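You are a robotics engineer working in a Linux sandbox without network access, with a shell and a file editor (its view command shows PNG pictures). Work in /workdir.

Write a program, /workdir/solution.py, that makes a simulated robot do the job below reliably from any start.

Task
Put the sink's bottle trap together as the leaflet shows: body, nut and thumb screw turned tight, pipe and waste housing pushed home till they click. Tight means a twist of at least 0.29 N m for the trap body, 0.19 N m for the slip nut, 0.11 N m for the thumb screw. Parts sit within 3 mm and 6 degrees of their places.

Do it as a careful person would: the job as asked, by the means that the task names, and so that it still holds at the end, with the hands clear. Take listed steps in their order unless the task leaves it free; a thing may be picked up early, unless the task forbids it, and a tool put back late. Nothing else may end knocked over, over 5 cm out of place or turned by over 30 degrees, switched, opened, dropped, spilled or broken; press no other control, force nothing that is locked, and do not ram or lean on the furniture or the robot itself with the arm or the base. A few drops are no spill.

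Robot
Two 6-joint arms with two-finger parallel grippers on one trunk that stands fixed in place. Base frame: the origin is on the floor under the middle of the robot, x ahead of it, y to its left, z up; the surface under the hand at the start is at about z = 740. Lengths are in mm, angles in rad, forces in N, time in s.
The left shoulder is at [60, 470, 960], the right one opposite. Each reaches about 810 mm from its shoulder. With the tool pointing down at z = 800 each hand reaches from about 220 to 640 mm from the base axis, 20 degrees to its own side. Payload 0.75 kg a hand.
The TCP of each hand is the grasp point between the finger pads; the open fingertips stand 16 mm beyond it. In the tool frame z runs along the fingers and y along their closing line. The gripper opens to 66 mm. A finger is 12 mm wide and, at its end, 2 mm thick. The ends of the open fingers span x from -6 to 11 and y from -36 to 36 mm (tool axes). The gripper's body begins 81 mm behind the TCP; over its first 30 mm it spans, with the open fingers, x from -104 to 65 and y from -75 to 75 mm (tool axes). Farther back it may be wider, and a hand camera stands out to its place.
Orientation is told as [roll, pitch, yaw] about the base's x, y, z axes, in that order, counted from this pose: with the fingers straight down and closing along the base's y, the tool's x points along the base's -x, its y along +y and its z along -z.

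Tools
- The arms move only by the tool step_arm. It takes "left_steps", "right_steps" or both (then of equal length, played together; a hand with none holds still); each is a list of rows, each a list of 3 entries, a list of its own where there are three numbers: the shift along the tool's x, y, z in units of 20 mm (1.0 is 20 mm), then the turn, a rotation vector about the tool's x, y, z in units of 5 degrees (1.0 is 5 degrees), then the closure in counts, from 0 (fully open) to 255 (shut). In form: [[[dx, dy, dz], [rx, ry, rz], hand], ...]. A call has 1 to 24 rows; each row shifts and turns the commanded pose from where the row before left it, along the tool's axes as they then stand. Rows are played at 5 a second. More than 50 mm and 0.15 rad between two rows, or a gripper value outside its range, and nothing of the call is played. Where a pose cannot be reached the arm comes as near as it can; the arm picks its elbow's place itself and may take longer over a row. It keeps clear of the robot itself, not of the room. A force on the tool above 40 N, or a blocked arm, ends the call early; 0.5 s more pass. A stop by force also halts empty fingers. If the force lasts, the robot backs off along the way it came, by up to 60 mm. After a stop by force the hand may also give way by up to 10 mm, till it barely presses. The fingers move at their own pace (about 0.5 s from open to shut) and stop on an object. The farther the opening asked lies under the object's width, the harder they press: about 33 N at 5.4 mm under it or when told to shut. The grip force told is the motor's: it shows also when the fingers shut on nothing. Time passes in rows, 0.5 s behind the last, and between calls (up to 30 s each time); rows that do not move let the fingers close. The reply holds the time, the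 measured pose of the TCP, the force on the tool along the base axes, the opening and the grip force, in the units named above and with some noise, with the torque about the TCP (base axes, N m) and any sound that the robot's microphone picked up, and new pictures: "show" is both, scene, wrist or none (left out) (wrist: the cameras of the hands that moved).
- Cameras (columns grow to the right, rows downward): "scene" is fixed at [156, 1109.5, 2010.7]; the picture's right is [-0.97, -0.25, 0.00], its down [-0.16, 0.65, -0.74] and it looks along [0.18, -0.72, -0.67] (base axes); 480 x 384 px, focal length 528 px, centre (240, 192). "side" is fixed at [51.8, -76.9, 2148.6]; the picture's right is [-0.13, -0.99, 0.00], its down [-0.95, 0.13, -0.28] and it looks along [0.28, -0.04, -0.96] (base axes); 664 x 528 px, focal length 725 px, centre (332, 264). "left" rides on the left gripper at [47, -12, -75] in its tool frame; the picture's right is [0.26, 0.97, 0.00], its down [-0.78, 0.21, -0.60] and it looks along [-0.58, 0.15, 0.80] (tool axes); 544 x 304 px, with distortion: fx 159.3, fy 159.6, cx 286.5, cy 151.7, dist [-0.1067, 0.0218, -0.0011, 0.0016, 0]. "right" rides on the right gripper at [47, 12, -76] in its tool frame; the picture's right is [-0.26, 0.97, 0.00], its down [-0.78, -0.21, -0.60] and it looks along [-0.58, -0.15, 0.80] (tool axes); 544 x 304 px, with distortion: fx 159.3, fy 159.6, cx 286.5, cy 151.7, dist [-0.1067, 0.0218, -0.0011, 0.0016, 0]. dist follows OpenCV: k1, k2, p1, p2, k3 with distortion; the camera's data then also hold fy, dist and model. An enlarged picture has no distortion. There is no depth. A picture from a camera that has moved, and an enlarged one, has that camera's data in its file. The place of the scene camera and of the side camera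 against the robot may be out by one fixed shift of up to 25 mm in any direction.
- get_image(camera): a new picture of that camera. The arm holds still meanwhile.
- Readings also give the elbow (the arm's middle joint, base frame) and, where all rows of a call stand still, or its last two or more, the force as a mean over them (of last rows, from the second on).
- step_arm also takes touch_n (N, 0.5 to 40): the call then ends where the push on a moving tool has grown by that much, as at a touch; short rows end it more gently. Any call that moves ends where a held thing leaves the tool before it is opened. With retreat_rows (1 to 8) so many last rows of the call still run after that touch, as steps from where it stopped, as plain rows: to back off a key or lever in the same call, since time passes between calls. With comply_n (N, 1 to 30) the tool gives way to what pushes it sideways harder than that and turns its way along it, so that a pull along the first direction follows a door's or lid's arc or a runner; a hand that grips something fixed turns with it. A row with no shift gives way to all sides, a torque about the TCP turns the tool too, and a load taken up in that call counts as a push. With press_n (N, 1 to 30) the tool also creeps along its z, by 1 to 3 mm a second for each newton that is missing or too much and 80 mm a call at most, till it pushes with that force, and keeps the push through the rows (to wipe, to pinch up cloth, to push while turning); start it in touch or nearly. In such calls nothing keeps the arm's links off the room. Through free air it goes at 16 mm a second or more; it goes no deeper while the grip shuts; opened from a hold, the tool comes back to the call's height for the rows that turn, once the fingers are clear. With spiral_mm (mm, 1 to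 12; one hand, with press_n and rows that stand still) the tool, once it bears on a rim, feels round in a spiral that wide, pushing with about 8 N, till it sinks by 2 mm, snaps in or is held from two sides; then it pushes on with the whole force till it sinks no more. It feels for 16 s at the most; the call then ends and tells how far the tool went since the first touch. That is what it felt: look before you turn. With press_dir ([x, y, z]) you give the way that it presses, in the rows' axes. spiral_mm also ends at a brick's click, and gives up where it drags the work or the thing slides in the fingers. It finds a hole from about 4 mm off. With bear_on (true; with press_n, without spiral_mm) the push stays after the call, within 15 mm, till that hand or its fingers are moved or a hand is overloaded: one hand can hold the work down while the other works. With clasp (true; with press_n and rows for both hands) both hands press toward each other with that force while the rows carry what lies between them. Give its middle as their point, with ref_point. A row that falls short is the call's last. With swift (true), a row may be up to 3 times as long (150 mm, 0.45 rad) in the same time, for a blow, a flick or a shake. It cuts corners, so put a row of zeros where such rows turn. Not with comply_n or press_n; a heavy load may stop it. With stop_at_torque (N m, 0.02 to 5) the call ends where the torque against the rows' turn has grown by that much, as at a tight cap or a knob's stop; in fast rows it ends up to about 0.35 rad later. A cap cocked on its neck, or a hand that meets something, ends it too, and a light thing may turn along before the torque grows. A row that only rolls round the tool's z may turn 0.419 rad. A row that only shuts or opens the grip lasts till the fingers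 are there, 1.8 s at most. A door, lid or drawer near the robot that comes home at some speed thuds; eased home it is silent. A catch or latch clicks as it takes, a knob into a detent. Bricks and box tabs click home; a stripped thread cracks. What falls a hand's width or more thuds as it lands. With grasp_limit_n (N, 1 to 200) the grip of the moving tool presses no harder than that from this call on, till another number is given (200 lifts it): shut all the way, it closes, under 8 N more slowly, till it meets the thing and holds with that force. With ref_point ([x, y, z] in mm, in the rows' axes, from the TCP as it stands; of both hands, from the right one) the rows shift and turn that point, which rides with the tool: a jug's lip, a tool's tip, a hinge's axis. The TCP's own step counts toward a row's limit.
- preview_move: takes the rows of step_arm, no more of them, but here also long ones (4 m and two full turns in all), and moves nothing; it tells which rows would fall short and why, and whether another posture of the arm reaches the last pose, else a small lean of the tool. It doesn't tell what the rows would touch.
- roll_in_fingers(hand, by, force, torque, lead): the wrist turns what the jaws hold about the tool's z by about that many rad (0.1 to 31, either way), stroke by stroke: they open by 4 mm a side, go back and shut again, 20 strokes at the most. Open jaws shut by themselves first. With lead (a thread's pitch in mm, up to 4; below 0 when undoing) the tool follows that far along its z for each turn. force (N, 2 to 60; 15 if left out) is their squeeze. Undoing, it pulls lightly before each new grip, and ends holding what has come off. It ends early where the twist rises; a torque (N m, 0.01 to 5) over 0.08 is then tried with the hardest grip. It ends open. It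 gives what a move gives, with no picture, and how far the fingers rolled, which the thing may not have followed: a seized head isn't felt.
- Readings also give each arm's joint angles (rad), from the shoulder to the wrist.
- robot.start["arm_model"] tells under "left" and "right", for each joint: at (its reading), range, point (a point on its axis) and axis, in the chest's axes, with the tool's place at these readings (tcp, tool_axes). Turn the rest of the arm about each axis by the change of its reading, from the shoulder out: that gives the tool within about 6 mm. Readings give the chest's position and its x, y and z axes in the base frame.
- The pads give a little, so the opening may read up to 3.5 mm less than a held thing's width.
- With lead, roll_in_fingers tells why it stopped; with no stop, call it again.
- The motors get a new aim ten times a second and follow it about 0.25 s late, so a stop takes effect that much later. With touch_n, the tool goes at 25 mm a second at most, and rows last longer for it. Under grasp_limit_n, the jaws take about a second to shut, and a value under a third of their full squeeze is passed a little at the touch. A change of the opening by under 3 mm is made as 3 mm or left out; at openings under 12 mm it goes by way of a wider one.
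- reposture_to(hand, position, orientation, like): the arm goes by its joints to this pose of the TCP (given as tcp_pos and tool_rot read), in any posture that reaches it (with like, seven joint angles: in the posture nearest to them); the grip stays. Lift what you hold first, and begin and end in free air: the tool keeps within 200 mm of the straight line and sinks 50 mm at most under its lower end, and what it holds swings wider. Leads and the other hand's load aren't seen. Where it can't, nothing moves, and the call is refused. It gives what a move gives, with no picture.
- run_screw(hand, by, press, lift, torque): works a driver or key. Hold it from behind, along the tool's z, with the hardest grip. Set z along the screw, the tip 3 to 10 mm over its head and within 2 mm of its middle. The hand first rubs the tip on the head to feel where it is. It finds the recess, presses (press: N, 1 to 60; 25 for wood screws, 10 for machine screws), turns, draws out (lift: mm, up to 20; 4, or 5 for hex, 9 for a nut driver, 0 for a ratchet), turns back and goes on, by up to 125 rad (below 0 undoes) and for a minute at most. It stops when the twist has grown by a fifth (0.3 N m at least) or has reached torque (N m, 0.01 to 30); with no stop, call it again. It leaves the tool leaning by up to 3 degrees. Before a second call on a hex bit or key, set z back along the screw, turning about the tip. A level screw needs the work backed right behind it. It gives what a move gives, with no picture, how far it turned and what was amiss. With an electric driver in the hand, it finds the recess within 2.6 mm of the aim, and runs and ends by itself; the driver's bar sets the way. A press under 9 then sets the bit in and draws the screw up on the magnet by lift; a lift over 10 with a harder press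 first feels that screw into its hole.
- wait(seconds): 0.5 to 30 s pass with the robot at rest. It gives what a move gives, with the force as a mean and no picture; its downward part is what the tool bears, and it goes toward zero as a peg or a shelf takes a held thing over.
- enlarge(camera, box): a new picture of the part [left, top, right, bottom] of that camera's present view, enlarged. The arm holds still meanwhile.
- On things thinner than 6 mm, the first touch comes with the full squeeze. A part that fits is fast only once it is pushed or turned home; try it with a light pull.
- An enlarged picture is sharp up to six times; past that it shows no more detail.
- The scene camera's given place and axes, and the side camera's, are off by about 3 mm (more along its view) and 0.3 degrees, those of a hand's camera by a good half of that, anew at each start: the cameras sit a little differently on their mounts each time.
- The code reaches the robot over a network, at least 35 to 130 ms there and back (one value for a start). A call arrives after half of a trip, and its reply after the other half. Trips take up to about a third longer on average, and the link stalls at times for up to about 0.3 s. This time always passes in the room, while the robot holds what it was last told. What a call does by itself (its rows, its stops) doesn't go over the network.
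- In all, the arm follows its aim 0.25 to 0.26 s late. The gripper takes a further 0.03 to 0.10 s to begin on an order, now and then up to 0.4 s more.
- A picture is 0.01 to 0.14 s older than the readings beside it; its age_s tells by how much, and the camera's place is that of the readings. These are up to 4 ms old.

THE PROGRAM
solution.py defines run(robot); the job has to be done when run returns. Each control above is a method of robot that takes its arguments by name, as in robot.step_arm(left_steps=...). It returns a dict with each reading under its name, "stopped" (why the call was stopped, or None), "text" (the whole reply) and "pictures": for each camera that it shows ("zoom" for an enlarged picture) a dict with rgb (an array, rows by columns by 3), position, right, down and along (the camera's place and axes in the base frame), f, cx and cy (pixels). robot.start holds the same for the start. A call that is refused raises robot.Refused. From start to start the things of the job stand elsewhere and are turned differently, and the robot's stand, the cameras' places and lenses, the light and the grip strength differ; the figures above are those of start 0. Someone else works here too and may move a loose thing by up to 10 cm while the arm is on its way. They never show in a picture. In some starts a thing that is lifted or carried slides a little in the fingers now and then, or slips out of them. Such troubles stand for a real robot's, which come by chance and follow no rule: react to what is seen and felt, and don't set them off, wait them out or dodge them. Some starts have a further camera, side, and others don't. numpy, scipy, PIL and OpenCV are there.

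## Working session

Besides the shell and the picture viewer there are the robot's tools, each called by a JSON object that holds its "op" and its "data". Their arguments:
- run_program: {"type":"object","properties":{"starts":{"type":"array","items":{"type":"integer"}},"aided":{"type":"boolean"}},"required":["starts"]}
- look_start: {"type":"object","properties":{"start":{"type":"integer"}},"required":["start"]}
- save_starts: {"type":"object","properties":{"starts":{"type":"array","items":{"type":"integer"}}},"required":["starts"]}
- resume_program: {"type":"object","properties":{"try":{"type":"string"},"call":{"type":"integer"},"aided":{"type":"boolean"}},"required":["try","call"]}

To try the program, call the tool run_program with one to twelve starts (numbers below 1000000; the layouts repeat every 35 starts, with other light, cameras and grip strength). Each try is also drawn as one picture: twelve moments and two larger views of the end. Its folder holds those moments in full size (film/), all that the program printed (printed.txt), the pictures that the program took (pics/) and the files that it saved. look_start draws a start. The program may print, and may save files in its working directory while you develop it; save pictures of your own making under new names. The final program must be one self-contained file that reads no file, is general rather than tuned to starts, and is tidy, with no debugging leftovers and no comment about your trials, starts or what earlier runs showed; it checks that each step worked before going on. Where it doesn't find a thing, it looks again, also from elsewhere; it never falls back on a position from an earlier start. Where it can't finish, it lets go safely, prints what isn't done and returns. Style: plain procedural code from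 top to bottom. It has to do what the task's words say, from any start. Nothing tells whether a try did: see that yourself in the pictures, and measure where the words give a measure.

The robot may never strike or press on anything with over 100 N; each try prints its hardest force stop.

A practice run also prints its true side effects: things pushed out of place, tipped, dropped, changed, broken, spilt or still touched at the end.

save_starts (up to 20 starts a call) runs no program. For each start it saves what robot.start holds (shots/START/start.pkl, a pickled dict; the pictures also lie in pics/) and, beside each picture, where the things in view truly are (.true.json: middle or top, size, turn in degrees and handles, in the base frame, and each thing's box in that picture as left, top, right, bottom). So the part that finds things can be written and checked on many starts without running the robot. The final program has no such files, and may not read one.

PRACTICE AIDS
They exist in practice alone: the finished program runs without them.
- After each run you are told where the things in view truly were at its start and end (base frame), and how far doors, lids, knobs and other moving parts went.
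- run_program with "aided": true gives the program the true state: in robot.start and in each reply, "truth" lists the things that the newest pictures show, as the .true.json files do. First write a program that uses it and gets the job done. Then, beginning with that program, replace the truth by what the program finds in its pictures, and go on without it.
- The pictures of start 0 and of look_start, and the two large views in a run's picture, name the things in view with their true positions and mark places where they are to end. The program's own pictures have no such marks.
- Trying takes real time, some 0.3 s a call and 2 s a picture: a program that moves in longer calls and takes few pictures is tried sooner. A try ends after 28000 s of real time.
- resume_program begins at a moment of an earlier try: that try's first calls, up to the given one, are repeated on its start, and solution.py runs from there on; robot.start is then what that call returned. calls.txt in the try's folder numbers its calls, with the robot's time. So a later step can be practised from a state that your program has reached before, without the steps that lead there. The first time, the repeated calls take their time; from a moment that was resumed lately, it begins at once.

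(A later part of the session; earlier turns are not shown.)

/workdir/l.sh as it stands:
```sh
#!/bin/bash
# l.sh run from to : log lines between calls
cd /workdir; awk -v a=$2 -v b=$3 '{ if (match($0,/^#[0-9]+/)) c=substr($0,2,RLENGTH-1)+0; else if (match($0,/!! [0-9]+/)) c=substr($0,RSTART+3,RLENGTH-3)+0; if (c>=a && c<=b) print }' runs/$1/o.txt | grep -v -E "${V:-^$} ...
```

```bash
cd /workdir && cat src/1_geometry.py; cat dev/ed.py; cat dev/dry.py
```

```text
"""Puts the bottle trap together in the leaflet's order.

The hand cameras find the parts by fitting their outlines. Every fit also refines a model of
each arm's own errors, so that the arms can be steered by their joint readings.
Lengths are in mm, angles in rad, poses are 4x4 matrices.
"""
import itertools
from types import SimpleNamespace as Record

import cv2
import numpy as np
from numpy.linalg import norm
from scipy.spatial import ConvexHull

# ---------------------------------------------------------------- geometry

X, Y, Z = np.eye(3)
PI = np.pi


def rot(vector):
    return cv2.Rodrigues(np.array(vector, float))[0]


def rotvec(matrix):
    return cv2.Rodrigues(np.array(matrix[:3, :3]))[0].ravel()


def frame(turn=np.eye(3), place=(0, 0, 0)):
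    pose = np.eye(4)
    pose[:3, :3], pose[:3, 3] = turn, place
    return pose


def shift(vector):
    return frame(place=vector)


def inv(pose):
    return frame(pose[:3, :3].T, -pose[:3, 3] @ pose[:3, :3])


def apply(pose, points):
    return np.asarray(points) @ pose[:3, :3].T + pose[:3, 3]


def unit(vector):
    return vector / (norm(vector, axis=-1, keepdims=True) + 1e-12)


def skew(v):
    return np.array([[0, -v[2], v[1]], [v[2], 0, -v[0]], [-v[1], v[0], 0]])


def angle(a, b):
    return np.arccos(np.clip(unit(a) @ unit(b), -1, 1))


def swing(a, b):
    """The shortest turn that takes direction a to b."""
    return rot(unit(np.cross(a, b)) * angle(a, b))


def heading(yaw):
    return np.array([np.cos(yaw), np.sin(yaw), 0])


def twisted(pose, twist, about):
    """The pose shifted by twist[:3] and turned by twist[3:] about a point."""
    turn = rot(twist[3:])
    return frame(turn, about + twist[:3] - turn @ about) @ pose


def twist_to(a, b):
    """The twist about pose a's origin that leads to pose b."""
    return np.r_[b[:3, 3] - a[:3, 3], rotvec(b @ inv(a))]


def between(a, b, count):
    """So many poses that lead evenly from a to b."""
    return [twisted(a, twist_to(a, b) * (k + 1) / count, a[:3, 3]) for k in range(count)]


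def carry_twist(source, target):
    """Maps a twist about one point to the same motion told about another point."""
    matrix = np.eye(6)
    matrix[:3, 3:] = skew(source - target)
    return matrix


def turn_twist(turn):
    matrix = np.zeros((6, 6))
    matrix[:3, :3] = matrix[3:, 3:] = turn
    return matrix


def pointing(yaw, tilt=0.0, spin=0.0):
    """Tool axes: fingers down, then raised by tilt toward yaw, then rolled by spin."""
    return rot(Z * yaw) @ rot(Y * (PI - tilt)) @ rot(Z * spin)


# ---------------------------------------------------------------- the arms

HANDS = ("left", "right")
HELPER, WORKER = HANDS
OTHER = {"left": "right", "right": "left"}
SIDE = {"left": 1, "right": -1}
SHOULDER = {hand: np.array([60.0, 470 * SIDE[hand], 960]) for hand in HANDS}
JOINT_AXES = (2, 1, 1, 2, 1, 2)
LINKS = np.array([[0, 0, 0], [59.55, 0, 300], [0, 0, 0], [0, 0, 300], [0, 0, 0], [0, 0, 199.75]])
JOINT_LOW = np.array([-3.0, -1.75, 0.42, -2.95, -1.75, -3.0])
JOINT_HIGH = np.array([3.0, 1.20, 3.05, 2.95, 2.15, 3.0])

# An arm's errors: joint offsets, shift and turn of its foot, shift and turn of its camera.
ERROR_SPREAD = np.tile([.02, .015, .015, .04, .02, .04] + [3] * 3 + [.01] * 3 + [2] * 3 + [.008] * 3, 2)
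ERROR_SLOT = {"left": slice(0, 18), "right": slice(18, 36)}

state = Record()


def chain(hand, joints):
    """The tool's pose by the motors' readings, and each joint's axis and place."""
    turn, place, axes, places = np.eye(3), SHOULDER[hand], [], []
    for value, axis, link in zip(joints, JOINT_AXES, LINKS):
        axes.append(turn[:, axis])
        places.append(place)
        turn = turn @ rot((X, Y, Z)[axis] * value)
        place = place + turn @ link
    return frame(turn, place), np.array(axes), np.array(places)


def read_pose(hand, joints):
    return chain(hand, joints)[0]


def jacobian(hand, joints):
    pose, axes, places = chain(hand, joints)
    return np.vstack([np.cross(axes, pose[:3, 3] - places).T, axes.T])


def read_joints(hand, pose):
    """The joints at which the motors would read this pose; None out of reach. For level fingers the wrist bends up."""
    wrist = apply(pose, -LINKS[5]) - SHOULDER[hand]
    upper, fore, crank = norm(LINKS[1]), norm(LINKS[3]), np.arctan2(LINKS[1, 0], LINKS[1, 2])
    cosine = (wrist @ wrist - upper ** 2 - fore ** 2) / (2 * upper * fore)
    if abs(cosine) > 1:
        return None
    bend = np.arccos(cosine)
    waist = np.arctan2(wrist[1], wrist[0])
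    lean = np.arctan2(norm(wrist[:2]), wrist[2]) - np.arctan2(fore * np.sin(bend), upper + fore * cosine)
    m = (rot(Z * waist) @ rot(Y * (lean + bend))).T @ pose[:3, :3]
    sign = 1 if pose[2, 2] < -.33 else -1
    return np.array([waist, lean - crank, bend + crank, np.arctan2(sign * m[1, 2], sign * m[0, 2]),
                     sign * np.arccos(np.clip(m[2, 2], -1, 1)), np.arctan2(sign * m[2, 1], -sign * m[2, 0])])


def joints_near(hand, joints, pose, hold):
    """The joints that read this pose, found from close ones; hold weighs keeping to those."""
    now, scale = read_pose(hand, joints), np.repeat([1 / 200, 1], 3)
    miss = np.r_[pose[:3, 3] - now[:3, 3], rotvec(pose @ inv(now))] * scale
    system = np.vstack([jacobian(hand, joints) * scale[:, None], hold * np.eye(6)])
    return joints + np.linalg.lstsq(system, np.r_[miss, np.zeros(6)], rcond=None)[0]


def foot_pose(hand):
    return twisted(np.eye(4), state.errors[ERROR_SLOT[hand]][6:12], SHOULDER[hand])


def tool_pose(hand, joints=None):
    """Where the tool truly is at these joint readings."""
    joints = state.joints[hand] if joints is None else joints
    return foot_pose(hand) @ read_pose(hand, joints + state.errors[ERROR_SLOT[hand]][:6])


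def joints_for(hand, pose):
    """The joint readings that truly put the tool at this pose; None where there are none."""
    joints = read_joints(hand, inv(foot_pose(hand)) @ pose)
    if joints is None:
        return None
    joints = joints - state.errors[ERROR_SLOT[hand]][:6]
    return joints if (joints > JOINT_LOW).all() and (joints < JOINT_HIGH).all() and abs(joints[4]) > .25 else None


def camera_mount(hand):
    mount = state.mount[hand]
    return twisted(mount, state.errors[ERROR_SLOT[hand]][12:], mount[:3, 3])


def bearing(hand, place):
    return np.arctan2(place[1] - SHOULDER[hand][1], place[0] - SHOULDER[hand][0])


def reach(hand, place):
    return norm((place - SHOULDER[hand])[:2])


import sys
def sub(f,a,b,n=1):
    p='/workdir/'+f if '/' in f else '/workdir/src/'+[x for x in __import__('os').listdir('/workdir/src') if x.startswith(f)][0]
    s=open(p).read()
    if s.count(a)!=n: print('!!! count',s.count(a),f,a[:70]);return
    open(p,'w').write(s.replace(a,b))
def put(f,name,text):
    "replace top-level def name (or append)"
    import re
    p='/workdir/'+f if '/' in f else '/workdir/src/'+[x for x in __import__('os').listdir('/workdir/src') if x.startswith(f)][0]
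    s=open(p).read();m=re.search(r'^def '+name+r'\(.*?\n(?=\n\n|\S|\Z)',s,re.S|re.M)
    text=text.strip('\n')+'\n' if text else ''
    if m: s=s[:m.start()]+text+(s[m.end():] if text else s[m.end():].lstrip('\n'))
    else: s=s.rstrip('\n')+'\n\n\n'+text+'\n\n'
    open(p,'w').write(s)
"""Offline planning dry run: python dev/dry.py 0 1 2 ..."""
import glob,sys,os,json,pickle,time,traceback
for f in sorted(glob.glob('/workdir/src/[1-9]*.py')): exec(compile(open(f).read(),f,'exec'))
np.set_printoptions(linewidth=200, suppress=True, precision=0)
TN={'trap bowl':'bowl','bowl seal':'seal','pipe washer':'washer','waste gasket':'gasket','slip nut':'nut','inlet pipe':'pipe','waste housing':'housing','waste strainer':'strainer','thumb screw':'screw','trap body':'body'}
OUT=[]
def play(hand,aims,**k):
    q=read_joints(hand,aims[-1])
    if q is None: OUT.append('!reach');return False
    state.aim[hand]=aims[-1];state.joints[hand]=q
    g=state.grip[hand];state.width[hand]=max(state.opening[hand],getattr(g,'width',50) if g else 0)
    state.reply={h+x:[0,0,0] for h in HANDS for x in('_force','_moment')};state.reply.update(stopped=None,text='');return True
def snapshot(hand,box): return None
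def sight(view,name,spread=None,guesses=()):
    if guesses and name in RINGS and pose_of(state.things[name])[2,3]<770:
        state.things[name]=new_thing(name,min(guesses,key=lambda p:reach(nearer_hand(p[:3,3]),p[:3,3])),NUDGED)
    return True
def steer(hand,tip,target,*a,**k): return play(hand,[shift(target-apply(tool_pose(hand),tip))@state.aim[hand]])
creep=steer
def take_weight(*a): pass
def bear_down(*a): pass
def press(*a): state.heard+='snap'
def stroke(*a): return True
_home=is_home;seen=set()
def is_home(name,seat,slack=1):
    if slack==1 and name not in seen: seen.add(name);return False
    return True
_pick=pick
def pick(hand,name,grip):
    T=pose_of(state.things[name])@grip.pose;OUT.append(f'{name[:3]}{hand[0].upper()}{np.degrees(angle(T[:3,2],-Z)):.0f}'+(f'({grip.cost:.1f})' if grip.cost>1.5 else ''));_pick(hand,name,grip)
_put=put_down
def put_down(hand,name,pose): OUT[-1]+='>' if pose[2,2]>.5 else '_';_put(hand,name,pose)
_steady=steady
def steady(name):
    _steady(name);g=state.grip[HELPER];OUT.append(f'[h{g.height:.0f}+{g.lift} {g.cost:.1f}]')
class R:
    Refused=KeyError
def dry(n):
    R.start=pickle.load(open(f'/workdir/shots/{n}/start.pkl','rb'));start_up(R);del OUT[:];seen.clear();t0=time.time()
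    for f in glob.glob(f'/workdir/shots/{n}/pics/*.true.json'):
        for t in json.load(open(f))['things']:
            if t['name'] in TN:
                nm=TN[t['name']];sh=SHAPES[nm];turn=rot(Z*np.radians(t['yaw']+90))@rot(Y*np.radians(t['tilt']))@rot(Z*(1.31 if nm=='body' else 0))
                p=np.array(t['centre'])-turn@(sh.middle+(11.5*X if nm=='body' else 0))
                if t['tilt']<3: p[2]=t['foot_top_z'][0]
                state.things[nm]=new_thing(nm,frame(turn,p),NUDGED)
    miss=[k for k in RESTS if k not in state.things]
    if any(k in RINGS for k in miss):
        have=[k for k in RINGS if k not in miss][0]
        for k in RINGS:
            if k in miss: state.things[k]=new_thing(k,shift(np.r_[np.subtract(FIXTURES[k+' peg'],FIXTURES[have+' peg']),0])@pose_of(state.things[have]),NUDGED);miss.remove(k)
    locate_board()
    for k in miss:
        state.things[k]=new_thing(k,shift([0,0,0]),NUDGED);s=free_spots(k,lambda s:norm(s[:2]-[350,-300])/100)[0][0]
        state.things[k]=new_thing(k,shift(s*[1,1,0])@next(resting_poses(SHAPES[k],np.radians(RESTS[k][0]),BOARD_TOP)),NUDGED)
    try:
        for h in HANDS: park(h)
        for name in STEPS:
            state.heard='';STEPS[name](name)
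            if name in SEATS: add_to_stack(name)
            else: p=stack_pose()[:3,3];OUT.append(f'@{p[:2]} r{reach(WORKER,p):.0f}/{reach(HELPER,p):.0f} c{site_cost(p):.1f}')
        leave();OUT.append('OK')
    except Trouble as e: OUT.append('TROUBLE '+str(e)+' '+'>'.join(f.name for f in traceback.extract_tb(sys.exc_info()[2])[1:]))
    except Exception: OUT.append(traceback.format_exc()[-500:])
    print(n,miss or '',*OUT,f'{time.time()-t0:.0f}s',flush=True)
if __name__=='__main__':
    for n in sys.argv[1:]: dry(int(n))
```

```bash
cd /workdir && grep '^== checkpoint' runs/073_start1/o.txt | cut -d' ' -f3-; W=170 ./l.sh 073_start1 250 1110
```

```text
survey call 94 t 233.3
bowl call 248 t 399.6
seal call 554 t 717.5
body call 775 t 1038.3
washer call 903 t 1179.9
nut call 1104 t 1481.9
pipe call 1201 t 1592.5
housing call 1299 t 1696.7
gasket call 1367 t 1768.3
strainer call 1453 t 1853.2
screw call 1753 t 2312.6
#253 l ok s0.80 h1.00 x2 s0.80 h1.00 x0 seal at [340.7 115.1 761.9] tilt 0.1
#260 l steer 7 ok rad -0.1 tan -0.3 z -0.1 F [1.1, -1.8, 2.9] reach 452
#261 l ok s0.80 h1.00 x1 s0.80 h1.00 x0 seal at [340.7 115.2 761.9] tilt 0.1
#270 l steer 9 ok rad -0.9 tan -0.8 z 0.6 F [-0.8, -1.3, 2.9] reach 452
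#294 l ok s0.74 h0.87 x17 s0.77 h0.90 x2 seal at [331.8 128.1 761.9] tilt 3.0
#298 l ok s0.75 h1.00 x22 s0.77 h1.00 x21 seal at [331.6 128.1 761.7] tilt 5.3
#308 l steer 10 ok rad 0.7 tan 0.6 z -0.0 F [-0.5, -0.7, 3.3] reach 436
#309 l ok s0.76 h1.00 x23 s0.76 h1.00 x20 seal at [331.5 128.1 761.5] tilt 7.1
#316 l steer 7 ok rad -1.0 tan -0.4 z -0.6 F [-0.8, 0.4, 2.4] reach 436
 !! 324 stopped in row 3 (left hand): the held thing left the tool
#332 back_off rad [-0. -0.6 0.2 2.2 3.1 3.6 -0.8] tan 0.4
#333 l ok s0.80 h1.00 x12 s0.82 h1.00 x5 seal at [331.5 126.5 761.5] tilt 9.7
#333 PICK seal left w 3.5 wall 26.75 tilt 6 slant 0.07 cost 0.40
#336 l ok s0.80 h0.85 x15 s0.80 h0.85 x13 seal at [331.3 126.5 761.1] tilt 12.2
#343 l steer 7 ok rad -0.0 tan -0.1 z 0.3 F [-0.2, -1.5, 2.8] reach 459
#344 l ok s0.79 h0.76 x6 s0.80 h0.76 x5 seal at [331.1 126.5 760.8] tilt 13.4
#351 l steer 7 HIT rad -1.7 tan 0.0 z 0.7 F [-6.8, 6.8, 5.7] reach 461
#358 back_off rad [-0.4 -0. 1.7 4.1 2.8 -2.5] tan 0.3
#359 l ok s0.80 h0.65 x2 s0.80 h0.65 x2 seal at [329.1 134. 825.4] tilt 9.8 in hand [2.9 -26.7 15.4] axis [3.8 0.1 -57.2]
 width 2.8 32.7
#359 PUT seal at [271. 15. 752.] lean 0.0
#363 l ok s0.82 h0.65 x0 s0.82 h0.65 x0 seal at [273. 15.5 796.7] tilt 0.2 in hand [3. -26.7 15.3] axis [3.7 0.3 -57.2]
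#376 l steer 13 HIT rad -0.6 tan -0.6 z 2.1 F [0.2, -2.5, 8.7] reach 501
#385 back_off rad [-0.4 -0.6 1.1 1.6 1.3 2.4 -0.2] tan 0.8
#386 l ok s0.82 h0.83 x0 s0.82 h0.83 x0 seal at [270.9 14.5 751.9] tilt 0.6
#386 PICK seal right w 3.5 wall 26.75 tilt 1 slant -0.00 cost 0.33
#392 r ok s0.80 h0.82 x2 s0.80 h0.82 x0 seal at [272.2 14.2 752.] tilt 0.3
#400 r steer 8 ok rad 0.0 tan 0.3 z 0.4 F [0.4, -0.9, 3.0] reach 502
#401 r ok s0.81 h0.78 x4 s0.81 h0.78 x0 seal at [272. 14.3 751.9] tilt 0.2
#410 r steer 9 ok rad -0.2 tan -0.5 z -0.1 F [-0.2, 0.4, 3.1] reach 502
#419 back_off rad [-1.3 -2. -2.6 -0.9 -0.8 -1.1 -0.9 0.5] tan 0.2
#420 r ok s0.78 h0.58 x3 s0.78 h0.58 x3 seal at [272.7 11.8 816.3] tilt 0.3 in hand [4.2 -26.6 14.9] axis [-0.5 0.4 -57.3]
 width 3.2 33.3
#424 r ok s0.76 h0.58 x0 s0.76 h0.58 x0 seal at [400.8 -178.9 833.6] tilt 0.2 in hand [4.2 -26.6 15.] axis [-0.7 0.2 -57.3]
#424 r ok s0.77 h0.75 x1 s0.77 h0.75 x0 bowl at [400.3 -179.6 752.2] tilt 0.2
#433 r steer 9 ok rad 0.4 tan 0.0 z 0.3 F [-0.3, 1.4, 3.2] reach 448
#444 r ok s0.74 h0.90 x0 s0.74 h0.90 x0 bowl at [400. -179.6 751.9] tilt 0.0
#444 r ok s0.74 h0.87 x10 s0.74 h0.87 x13 seal at [399.8 -178. 792.] tilt 1.0
#446 r ok s0.78 h0.89 x1 bowl at [400. -179.5 752.2] tilt 0.1
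#446 r ok s0.77 h1.00 x2 s0.77 h1.00 x0 seal at [399.6 -178.2 793.4] tilt 1.0
#446 SEAT seal seat [-0.9 -1. 41.2] tilt 1.0 bowl [400. -179.5 752.2]
#450 r ok s0.79 h0.81 x0 s0.79 h0.81 x0 bowl at [400. -179.6 752.1] tilt 0.1
#460 r steer 10 ok rad 0.1 tan 0.3 z -1.1 F [0.7, 0.7, 3.5] reach 447
#472 press False 6:-0.4/-1.4 11:-0.6/-2.1 16:-0.8/-2.4 15:-1.0/-3.2 18:-0.9/-3.7 20:-1.0/-3.8 22:-0.9/-3.8 21:-0.9/-3.9 22:-0.8/-3.9 22:-1.0/-3.8 25:-0.9/-3.8 3:-0.8/-3.4
#482 r ok s0.77 h0.91 x0 s0.77 h0.91 x0 bowl at [399.8 -180. 752.1] tilt 0.0
#482 r ok s0.77 h0.92 x6 s0.78 h0.92 x10 seal at [399.5 -179. 789.5] tilt 0.6
#484 r ok s0.77 h0.93 x0 bowl at [399.8 -180. 752.1] tilt 0.1
#484 r ok s0.80 h1.00 x2 s0.80 h1.00 x0 seal at [399.2 -179.3 790.7] tilt 0.5
#484 SEAT seal seat [-0.4 -0.9 38.6] tilt 0.5 bowl [399.8 -180. 752.1]
#488 r ok s0.77 h0.84 x1 s0.77 h0.84 x0 bowl at [399.9 -179.9 752.] tilt 0.1
#498 r steer 10 ok rad 0.5 tan 0.5 z 0.6 F [1.3, 0.9, 3.2] reach 447
#506 press False 5:-0.5/-2.2 12:-0.8/-2.6 14:-0.8/-2.9 19:-0.7/-3.0 20:-0.9/-3.2 20:-1.1/-3.3 24:-1.1/-3.3 -1:-2.6/-7.3
#513 back_off rad [-0.1 0.1 2.3 2.8 3.8 -0.7] tan 0.2
#515 r ok s0.68 h0.88 x2 s0.66 h0.92 x4 bowl at [399.8 -180.9 751.9] tilt 0.5
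#515 r ok s0.81 h0.90 x1 s0.81 h0.90 x8 seal at [399. -181.7 785.2] tilt 0.6
#517 r ok s0.79 h0.94 x5 bowl at [399.4 -181. 751.9] tilt 0.3
#517 r ok s0.80 h0.77 x1 s0.80 h0.78 x0 seal at [398.9 -181.7 785.8] tilt 0.6
#517 SEAT seal seat [0.9 -0.1 33.9] tilt 0.6 bowl [399.4 -181. 751.9]
#521 r ok s0.71 h0.79 x2 s0.71 h0.77 x1 bowl at [399.4 -180.8 751.8] tilt 0.5
#531 r steer 10 ok rad -0.1 tan 0.1 z 0.5 F [-0.2, 0.0, 3.0] reach 446
#542 press False 5:-0.7/-2.3 10:-0.6/-2.6 15:-0.7/-3.1 15:-1.2/-5.2 16:-1.3/-5.5 18:-1.2/-6.1 18:-1.4/-6.7 22:-1.5/-7.1 22:-1.6/-7.1 24:-1.5/-7.1 1:-1.5/-6.7
#551 r ok s0.74 h0.75 x3 s0.74 h0.75 x1 bowl at [403. -183. 752.3] tilt 0.3
#551 r ok s0.79 h0.72 x1 s0.80 h0.73 x10 seal at [402.5 -183.6 781.3] tilt 0.9
#553 r ok s0.78 h0.92 x1 bowl at [403. -182.9 752.] tilt 0.1
#553 r ok s0.79 h0.58 x1 s0.79 h0.57 x0 seal at [402.6 -183.5 781.2] tilt 0.6
#553 SEAT seal seat [0.8 -0. 29.2] tilt 0.6 bowl [403. -182.9 752.]
== checkpoint seal call 554 t 717.5
#554 PICK body left w 46.2 wall 0 tilt 31 slant -0.00 cost 0.78
#559 l ok s0.75 h0.98 x23 s0.75 h0.98 x2 body at [492.6 49.1 781.] tilt 90.8
#572 l steer 13 ok rad -1.9 tan -0.2 z 0.4 F [-0.3, -0.7, 3.1] reach 542
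#573 l ok s0.76 h0.94 x7 s0.76 h0.94 x1 body at [492.6 49.1 780.8] tilt 90.7
#580 l steer 7 ok rad 0.1 tan 0.6 z 0.2 F [-0.5, 0.8, 3.6] reach 542
#590 l ok s0.71 h0.72 x2 s0.71 h0.72 x2 body at [491.1 49.7 839.1] tilt 90.5 in hand [-64.4 0.7 47.3] axis [49.7 -0.4 -28.6]
 width 44.6 30.6
#590 PUT body at [381. -45. 752.] lean 0.0
#595 l ok s0.70 h0.72 x0 s0.69 h0.72 x0 body at [380.3 -44.9 796.2] tilt 0.1 in hand [-64.5 0.8 47.3] axis [49.7 -0.5 -28.5]
#610 l steer 15 ok rad 0.9 tan 0.3 z 0.5 F [-5.5, 4.6, 2.5] reach 607
#619 l ok s0.78 h1.00 x0 s0.78 h1.00 x0 body at [381.5 -44.6 752.4] tilt 0.4
#619 PICK body right w 46.2 wall 0 tilt 0 slant 0.01 cost 0.15
#625 r ok s0.76 h1.00 x4 s0.76 h1.00 x0 body at [382.4 -45.1 752.3] tilt 0.1
#633 r steer 8 ok rad 0.4 tan 0.6 z -0.2 F [1.8, 2.8, 3.2] reach 534
#634 r ok s0.77 h0.97 x0 s0.77 h0.97 x0 body at [382.5 -45.1 752.3] tilt 0.1
#641 r steer 7 ok rad 0.6 tan -0.5 z 0.4 F [1.6, 2.6, 2.8] reach 534
#650 back_off rad [-0.3 0.2 1.2 2.3 3. 2.4 -1.6] tan 0.4
#651 r ok s0.75 h0.83 x0 s0.75 h0.83 x0 body at [380.7 -45.2 813.7] tilt 0.3 in hand [-0.4 -0.7 79.3] axis [-0.2 0.5 -57.3]
 width 44.4 30.4
#655 r ok s0.77 h0.83 x0 s0.77 h0.83 x0 body at [400.9 -181.7 832.4] tilt 0.2 in hand [-0.4 -0.8 79.3] axis [-0.1 0.5 -57.3]
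#655 r ok s0.75 h0.43 x7 s0.74 h0.46 x6 bowl at [401.9 -183.5 751.8] tilt 0.4
#664 r steer 9 HIT rad 2.5 tan -0.3 z 10.2 F [1.8, 0.2, 7.3] reach 446
#665 r ok s0.78 h0.83 x0 s0.78 h0.83 x0 body at [402.1 -182.8 795.7] tilt 0.4 in hand [-0.3 -0.7 79.3] axis [-0.2 0.4 -57.3]
#665 r ok s0.75 h0.37 x6 s0.76 h0.38 x0 bowl at [402.9 -183.5 751.4] tilt 0.2
#676 back_off rad [0.3 0.1 1.2 0.1 -0.5 -0.2 1.2] tan 1.8
#680 l ok s0.72 h0.86 x0 s0.72 h0.86 x0 bowl at [403.9 -180.5 805.6] tilt 0.9 in hand [-3.6 -1.3 120.] axis [0.3 0.9 -57.3]
#685 l ok s0.72 h0.88 x1 s0.72 h0.88 x0 bowl at [404.7 -179.9 806.4] tilt 0.9 in hand [-3.4 -1.4 120.1] axis [0.3 0.9 -57.3]
#694 STEADY h 13.5 lift 50 w 50.8
#697 r ok s0.78 h0.97 x1 s0.78 h0.97 x1 body at [404.4 -180.7 848.] tilt 0.9
#697 r steer 0 ok rad 3.5 tan 0.4 z -1.0 F [3.0, 2.3, -1.7] reach 449
#703 stroke False drag 0.08 -1.19:0.14 0.48:0.11 2.15:0.18 2.64:0.13 w 44.6
#706 r ok s0.79 h0.98 x2 s0.79 h0.98 x1 body at [405.2 -181.8 846.] tilt 1.4
#712 r steer 6 ok rad 6.2 tan 0.3 z -0.2 F [5.6, 5.2, 1.0] reach 448
#718 stroke False drag 0.11 -1.19:0.15 0.49:0.11 2.16:0.17 2.64:0.13 w 43.7
#721 r ok s0.79 h0.91 x4 s0.77 h0.90 x2 body at [403.8 -183. 841.9] tilt 2.8
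#724 r steer 3 ok rad 6.8 tan -0.4 z 0.2 F [5.0, 6.1, 0.9] reach 446
 !! 728 stopped in row 20 (right hand): the torque grew by the amount asked
#730 stroke True drag 0.08 -1.19:0.22 0.06:-0.35 0.06:0.21 0.09:0.58 w 44.6
#733 r ok s0.78 h0.89 x7 s0.78 h0.89 x3 body at [407.4 -180.4 839.] tilt 1.8
#743 r steer 10 ok rad 0.6 tan 0.5 z -0.1 F [1.8, 1.0, 3.0] reach 450
#759 r steer 10 HIT rad 2.0 tan -1.4 z 8.6 F [1.4, 1.3, 7.6] reach 452
#772 r ok s0.68 h0.49 x1 s0.61 h0.50 x17 bowl at [405.7 -180.4 752.1] tilt 0.1
#772 r ok s0.78 h0.94 x1 s0.78 h0.94 x1 body at [405.7 -180.5 785.8] tilt 0.2
#774 r ok s0.84 h0.26 x8 bowl at [405.9 -180.4 752.4] tilt 0.4
#774 r ok s0.77 h1.00 x3 s0.77 h1.00 x0 body at [406. -180.3 785.2] tilt 0.1
#774 SEAT body seat [0.1 -0.1 32.8] tilt 0.1 bowl [405.9 -180.4 752.4]
== checkpoint body call 775 t 1038.3
#775 PICK washer left w 41 wall 0 tilt 0 slant -0.00 cost 0.82
#780 l ok s0.84 h1.00 x3 s0.84 h1.00 x0 washer at [341.7 204.9 762.4] tilt 0.3
#787 l steer 7 ok rad -0.2 tan -0.8 z 0.0 F [1.8, -0.5, 3.2] reach 387
#788 l ok s0.84 h1.00 x1 s0.84 h1.00 x0 washer at [341.7 204.9 762.4] tilt 0.3
#798 l steer 10 ok rad -0.4 tan 0.2 z -0.3 F [0.3, -0.6, 3.7] reach 387
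 !! 800 stopped in row 2 (left hand): the held thing left the tool
 width 29.2 1.2
#806 PUT washer at [271. 15. 752.] lean 0.0
#824 l steer 15 ok rad -0.9 tan 0.5 z 0.3 F [-0.9, 1.7, 2.6] reach 501
#833 back_off rad [-1.2 -3.1 -3.4 -2.7 1.4 2.4 0.9 -3.3] tan 0.6
#834 l ok s0.84 h1.00 x1 s0.84 h1.00 x0 washer at [271.9 17.9 752.] tilt 0.3
#834 PICK washer right w 4.1 wall 18.45 tilt 0 slant 0.00 cost 0.29
#841 r ok s0.84 h0.86 x0 s0.84 h0.86 x0 washer at [272. 17.9 751.9] tilt 0.2
#852 r steer 11 ok rad -0.6 tan 0.5 z -0.8 F [0.8, -1.1, 2.8] reach 513
#853 r ok s0.85 h0.80 x1 s0.85 h0.80 x0 washer at [272. 17.8 751.7] tilt 0.4
#861 r steer 8 ok rad -0.1 tan -0.1 z -0.1 F [0.4, 2.3, 2.7] reach 514
#871 back_off rad [-2. -2.6 -1.6 -1.6 -1.4 0. -0.3 -0.3 -0.2] tan 0.3
#872 r ok s0.81 h0.55 x3 s0.81 h0.55 x3 washer at [272.7 13.8 815.2] tilt 0.9 in hand [4.2 -18.1 19.3] axis [0.8 -0.5 -57.3]
 width 3.0 33.7
#876 r ok s0.80 h0.54 x0 s0.79 h0.55 x0 washer at [403.6 -178.3 901.4] tilt 0.2 in hand [4.2 -18. 19.3] axis [0.6 -0.5 -57.3]
#876 r ok s0.80 h0.85 x0 s0.80 h0.85 x0 bowl at [406.1 -180.3 752.3] tilt 0.1
#888 r steer 12 HIT rad 1.5 tan 0.0 z 2.2 F [1.9, 1.6, 9.7] reach 451
#900 r ok s0.76 h0.88 x0 s0.76 h0.88 x0 bowl at [406.6 -180. 752.1] tilt 0.1
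#900 r ok s0.80 h0.84 x0 s0.80 h0.84 x0 washer at [406.1 -179.8 861.2] tilt 0.2
#902 r ok s0.78 h0.86 x1 bowl at [406.4 -180.1 752.3] tilt 0.0
#902 r ok s0.82 h0.78 x0 s0.83 h0.78 x0 washer at [406.1 -179.8 860.9] tilt 0.2
#902 SEAT washer seat [0.3 0.3 108.6] tilt 0.2 bowl [406.4 -180.1 752.3]
== checkpoint washer call 903 t 1179.9
#903 PICK nut left w 55 wall 0 tilt 0 slant -0.00 cost 0.18
#908 l ok s0.84 h1.00 x0 s0.84 h1.00 x0 nut at [520.4 260.7 752.] tilt 0.4
#915 l steer 7 ok rad -0.1 tan -0.1 z 0.2 F [1.5, -0.6, 3.4] reach 506
#916 l ok s0.83 h1.00 x4 s0.83 h1.00 x0 nut at [520.4 260.8 752.] tilt 0.5
#923 l steer 7 ok rad -1.2 tan -0.4 z -1.1 F [-2.8, 0.7, 3.2] reach 506
#933 l ok s0.79 h0.90 x0 s0.79 h0.90 x0 nut at [520. 261.2 814.3] tilt 0.9 in hand [0.4 -0.1 17.1] axis [-0.2 -0.4 -57.3]
 width 53.8 31.6
#933 PUT nut at [271. 15. 752.] lean 0.0
#937 l ok s0.83 h0.90 x0 s0.83 h0.90 x0 nut at [271.9 16.1 795.5] tilt 0.2 in hand [0.4 -0.2 17.1] axis [-0.2 -0.3 -57.3]
#954 l steer 17 HIT rad -0.7 tan 0.5 z 1.1 F [-1.0, 2.8, 8.1] reach 501
#963 back_off rad [1.2 0.1 1.2 2.2 3. -0. -2.5] tan 0.1
#964 l ok s0.84 h1.00 x0 s0.84 h1.00 x0 nut at [270.8 14.5 752.2] tilt 0.6
#964 PICK nut right w 55 wall 0 tilt 1 slant 0.01 cost 0.27
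#970 r ok s0.83 h1.00 x1 s0.83 h1.00 x0 nut at [270.7 14.5 751.9] tilt 0.3
#976 r steer 6 ok rad -0.8 tan -1.0 z 0.0 F [-0.6, -1.1, 2.1] reach 528
#977 r ok s0.84 h1.00 x0 s0.84 h1.00 x0 nut at [270.7 14.5 751.9] tilt 0.2
#987 r steer 10 ok rad 0.9 tan 0.1 z 0.1 F [0.4, 0.7, 1.9] reach 528
#996 back_off rad [-0.7 -1.1 -0.6 1.4 3. 1.3 -3.9] tan 1.1
#997 r ok s0.80 h0.87 x0 s0.80 h0.87 x0 nut at [266.7 11.5 813.4] tilt 0.2 in hand [0.6 -0.2 16.7] axis [0.6 0.6 -57.3]
 width 53.1 30.0
#1003 r ok s0.82 h0.86 x0 s0.82 h0.86 x0 nut at [404.1 -179.6 903.2] tilt 0.1 in hand [0.7 -0.1 16.6] axis [0.6 0.6 -57.3]
#1003 r ok s0.79 h0.66 x0 s0.79 h0.66 x0 bowl at [406.6 -180.2 752.4] tilt 0.1
#1007 l ok s0.75 h0.92 x6 s0.75 h0.92 x3 bowl at [406.5 -180.3 751.7] tilt 0.1
#1012 l ok s0.76 h0.94 x1 s0.76 h0.94 x0 bowl at [406.3 -180.1 751.7] tilt 0.2
#1021 STEADY h 72 lift 0 w 54.1
#1022 r ok s0.81 h0.86 x0 s0.81 h0.86 x0 nut at [403.8 -182.4 900.3] tilt 0.3 in hand [0.7 -0.1 16.7] axis [0.6 0.5 -57.3]
#1022 r ok s0.81 h0.50 x1 s0.81 h0.50 x1 bowl at [406. -181. 753.1] tilt 0.2
#1040 r steer 18 HIT rad 0.3 tan -0.9 z 8.1 F [2.5, -2.7, 8.3] reach 451
#1047 r ok s0.83 h0.86 x6 s0.83 h0.86 x4 nut at [411.4 -176.5 859.7] tilt 1.5
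#1063 stroke False drag 0.16 -1.25:0.12 0.41:0.13 2.07:0.25 2.63:0.19 w 53.1
#1066 r ok s0.82 h0.89 x5 s0.83 h0.88 x3 nut at [407.2 -181.9 857.7] tilt 2.5
#1066 r steer 0 ok rad 3.3 tan 0.1 z -0.7 F [-0.8, -0.1, -1.3] reach 451
#1072 stroke False drag 0.02 -1.20:0.19 0.47:0.12 2.14:0.18 2.63:0.17 w 52.9
#1075 r ok s0.81 h0.88 x1 s0.81 h0.89 x0 nut at [406.1 -182.3 855.1] tilt 2.2
#1080 r steer 5 ok rad 8.0 tan -0.6 z 0.3 F [3.6, 3.2, 1.3] reach 450
 !! 1086 stopped in row 5 (right hand): the torque grew by the amount asked
#1087 stroke True drag 0.05 -1.21:0.22 0.47:0.18 2.13:0.39 2.39:-0.05 2.39:0.35 w 53.1
#1101 r ok s0.73 h0.55 x3 s0.73 h0.55 x2 bowl at [407.2 -176.7 752.7] tilt 0.1
#1101 r ok s0.75 h0.87 x3 s0.75 h0.87 x3 nut at [406.7 -176.9 851.5] tilt 3.8
#1103 r ok s0.77 h0.66 x2 bowl at [407. -176.8 752.6] tilt 0.2
#1103 r ok s0.82 h0.89 x5 s0.82 h0.89 x1 nut at [406.9 -176.8 851.2] tilt 2.0
#1103 SEAT nut seat [-0. 0. 98.6] tilt 2.0 bowl [407. -176.8 752.6]
== checkpoint nut call 1104 t 1481.9
#1104 PICK pipe right w 32 wall 0 tilt 23 slant 0.00 cost 0.58
#1108 r ok s0.82 h1.00 x2 s0.82 h1.00 x0 pipe at [499.1 -15.4 767.7] tilt 87.6
```

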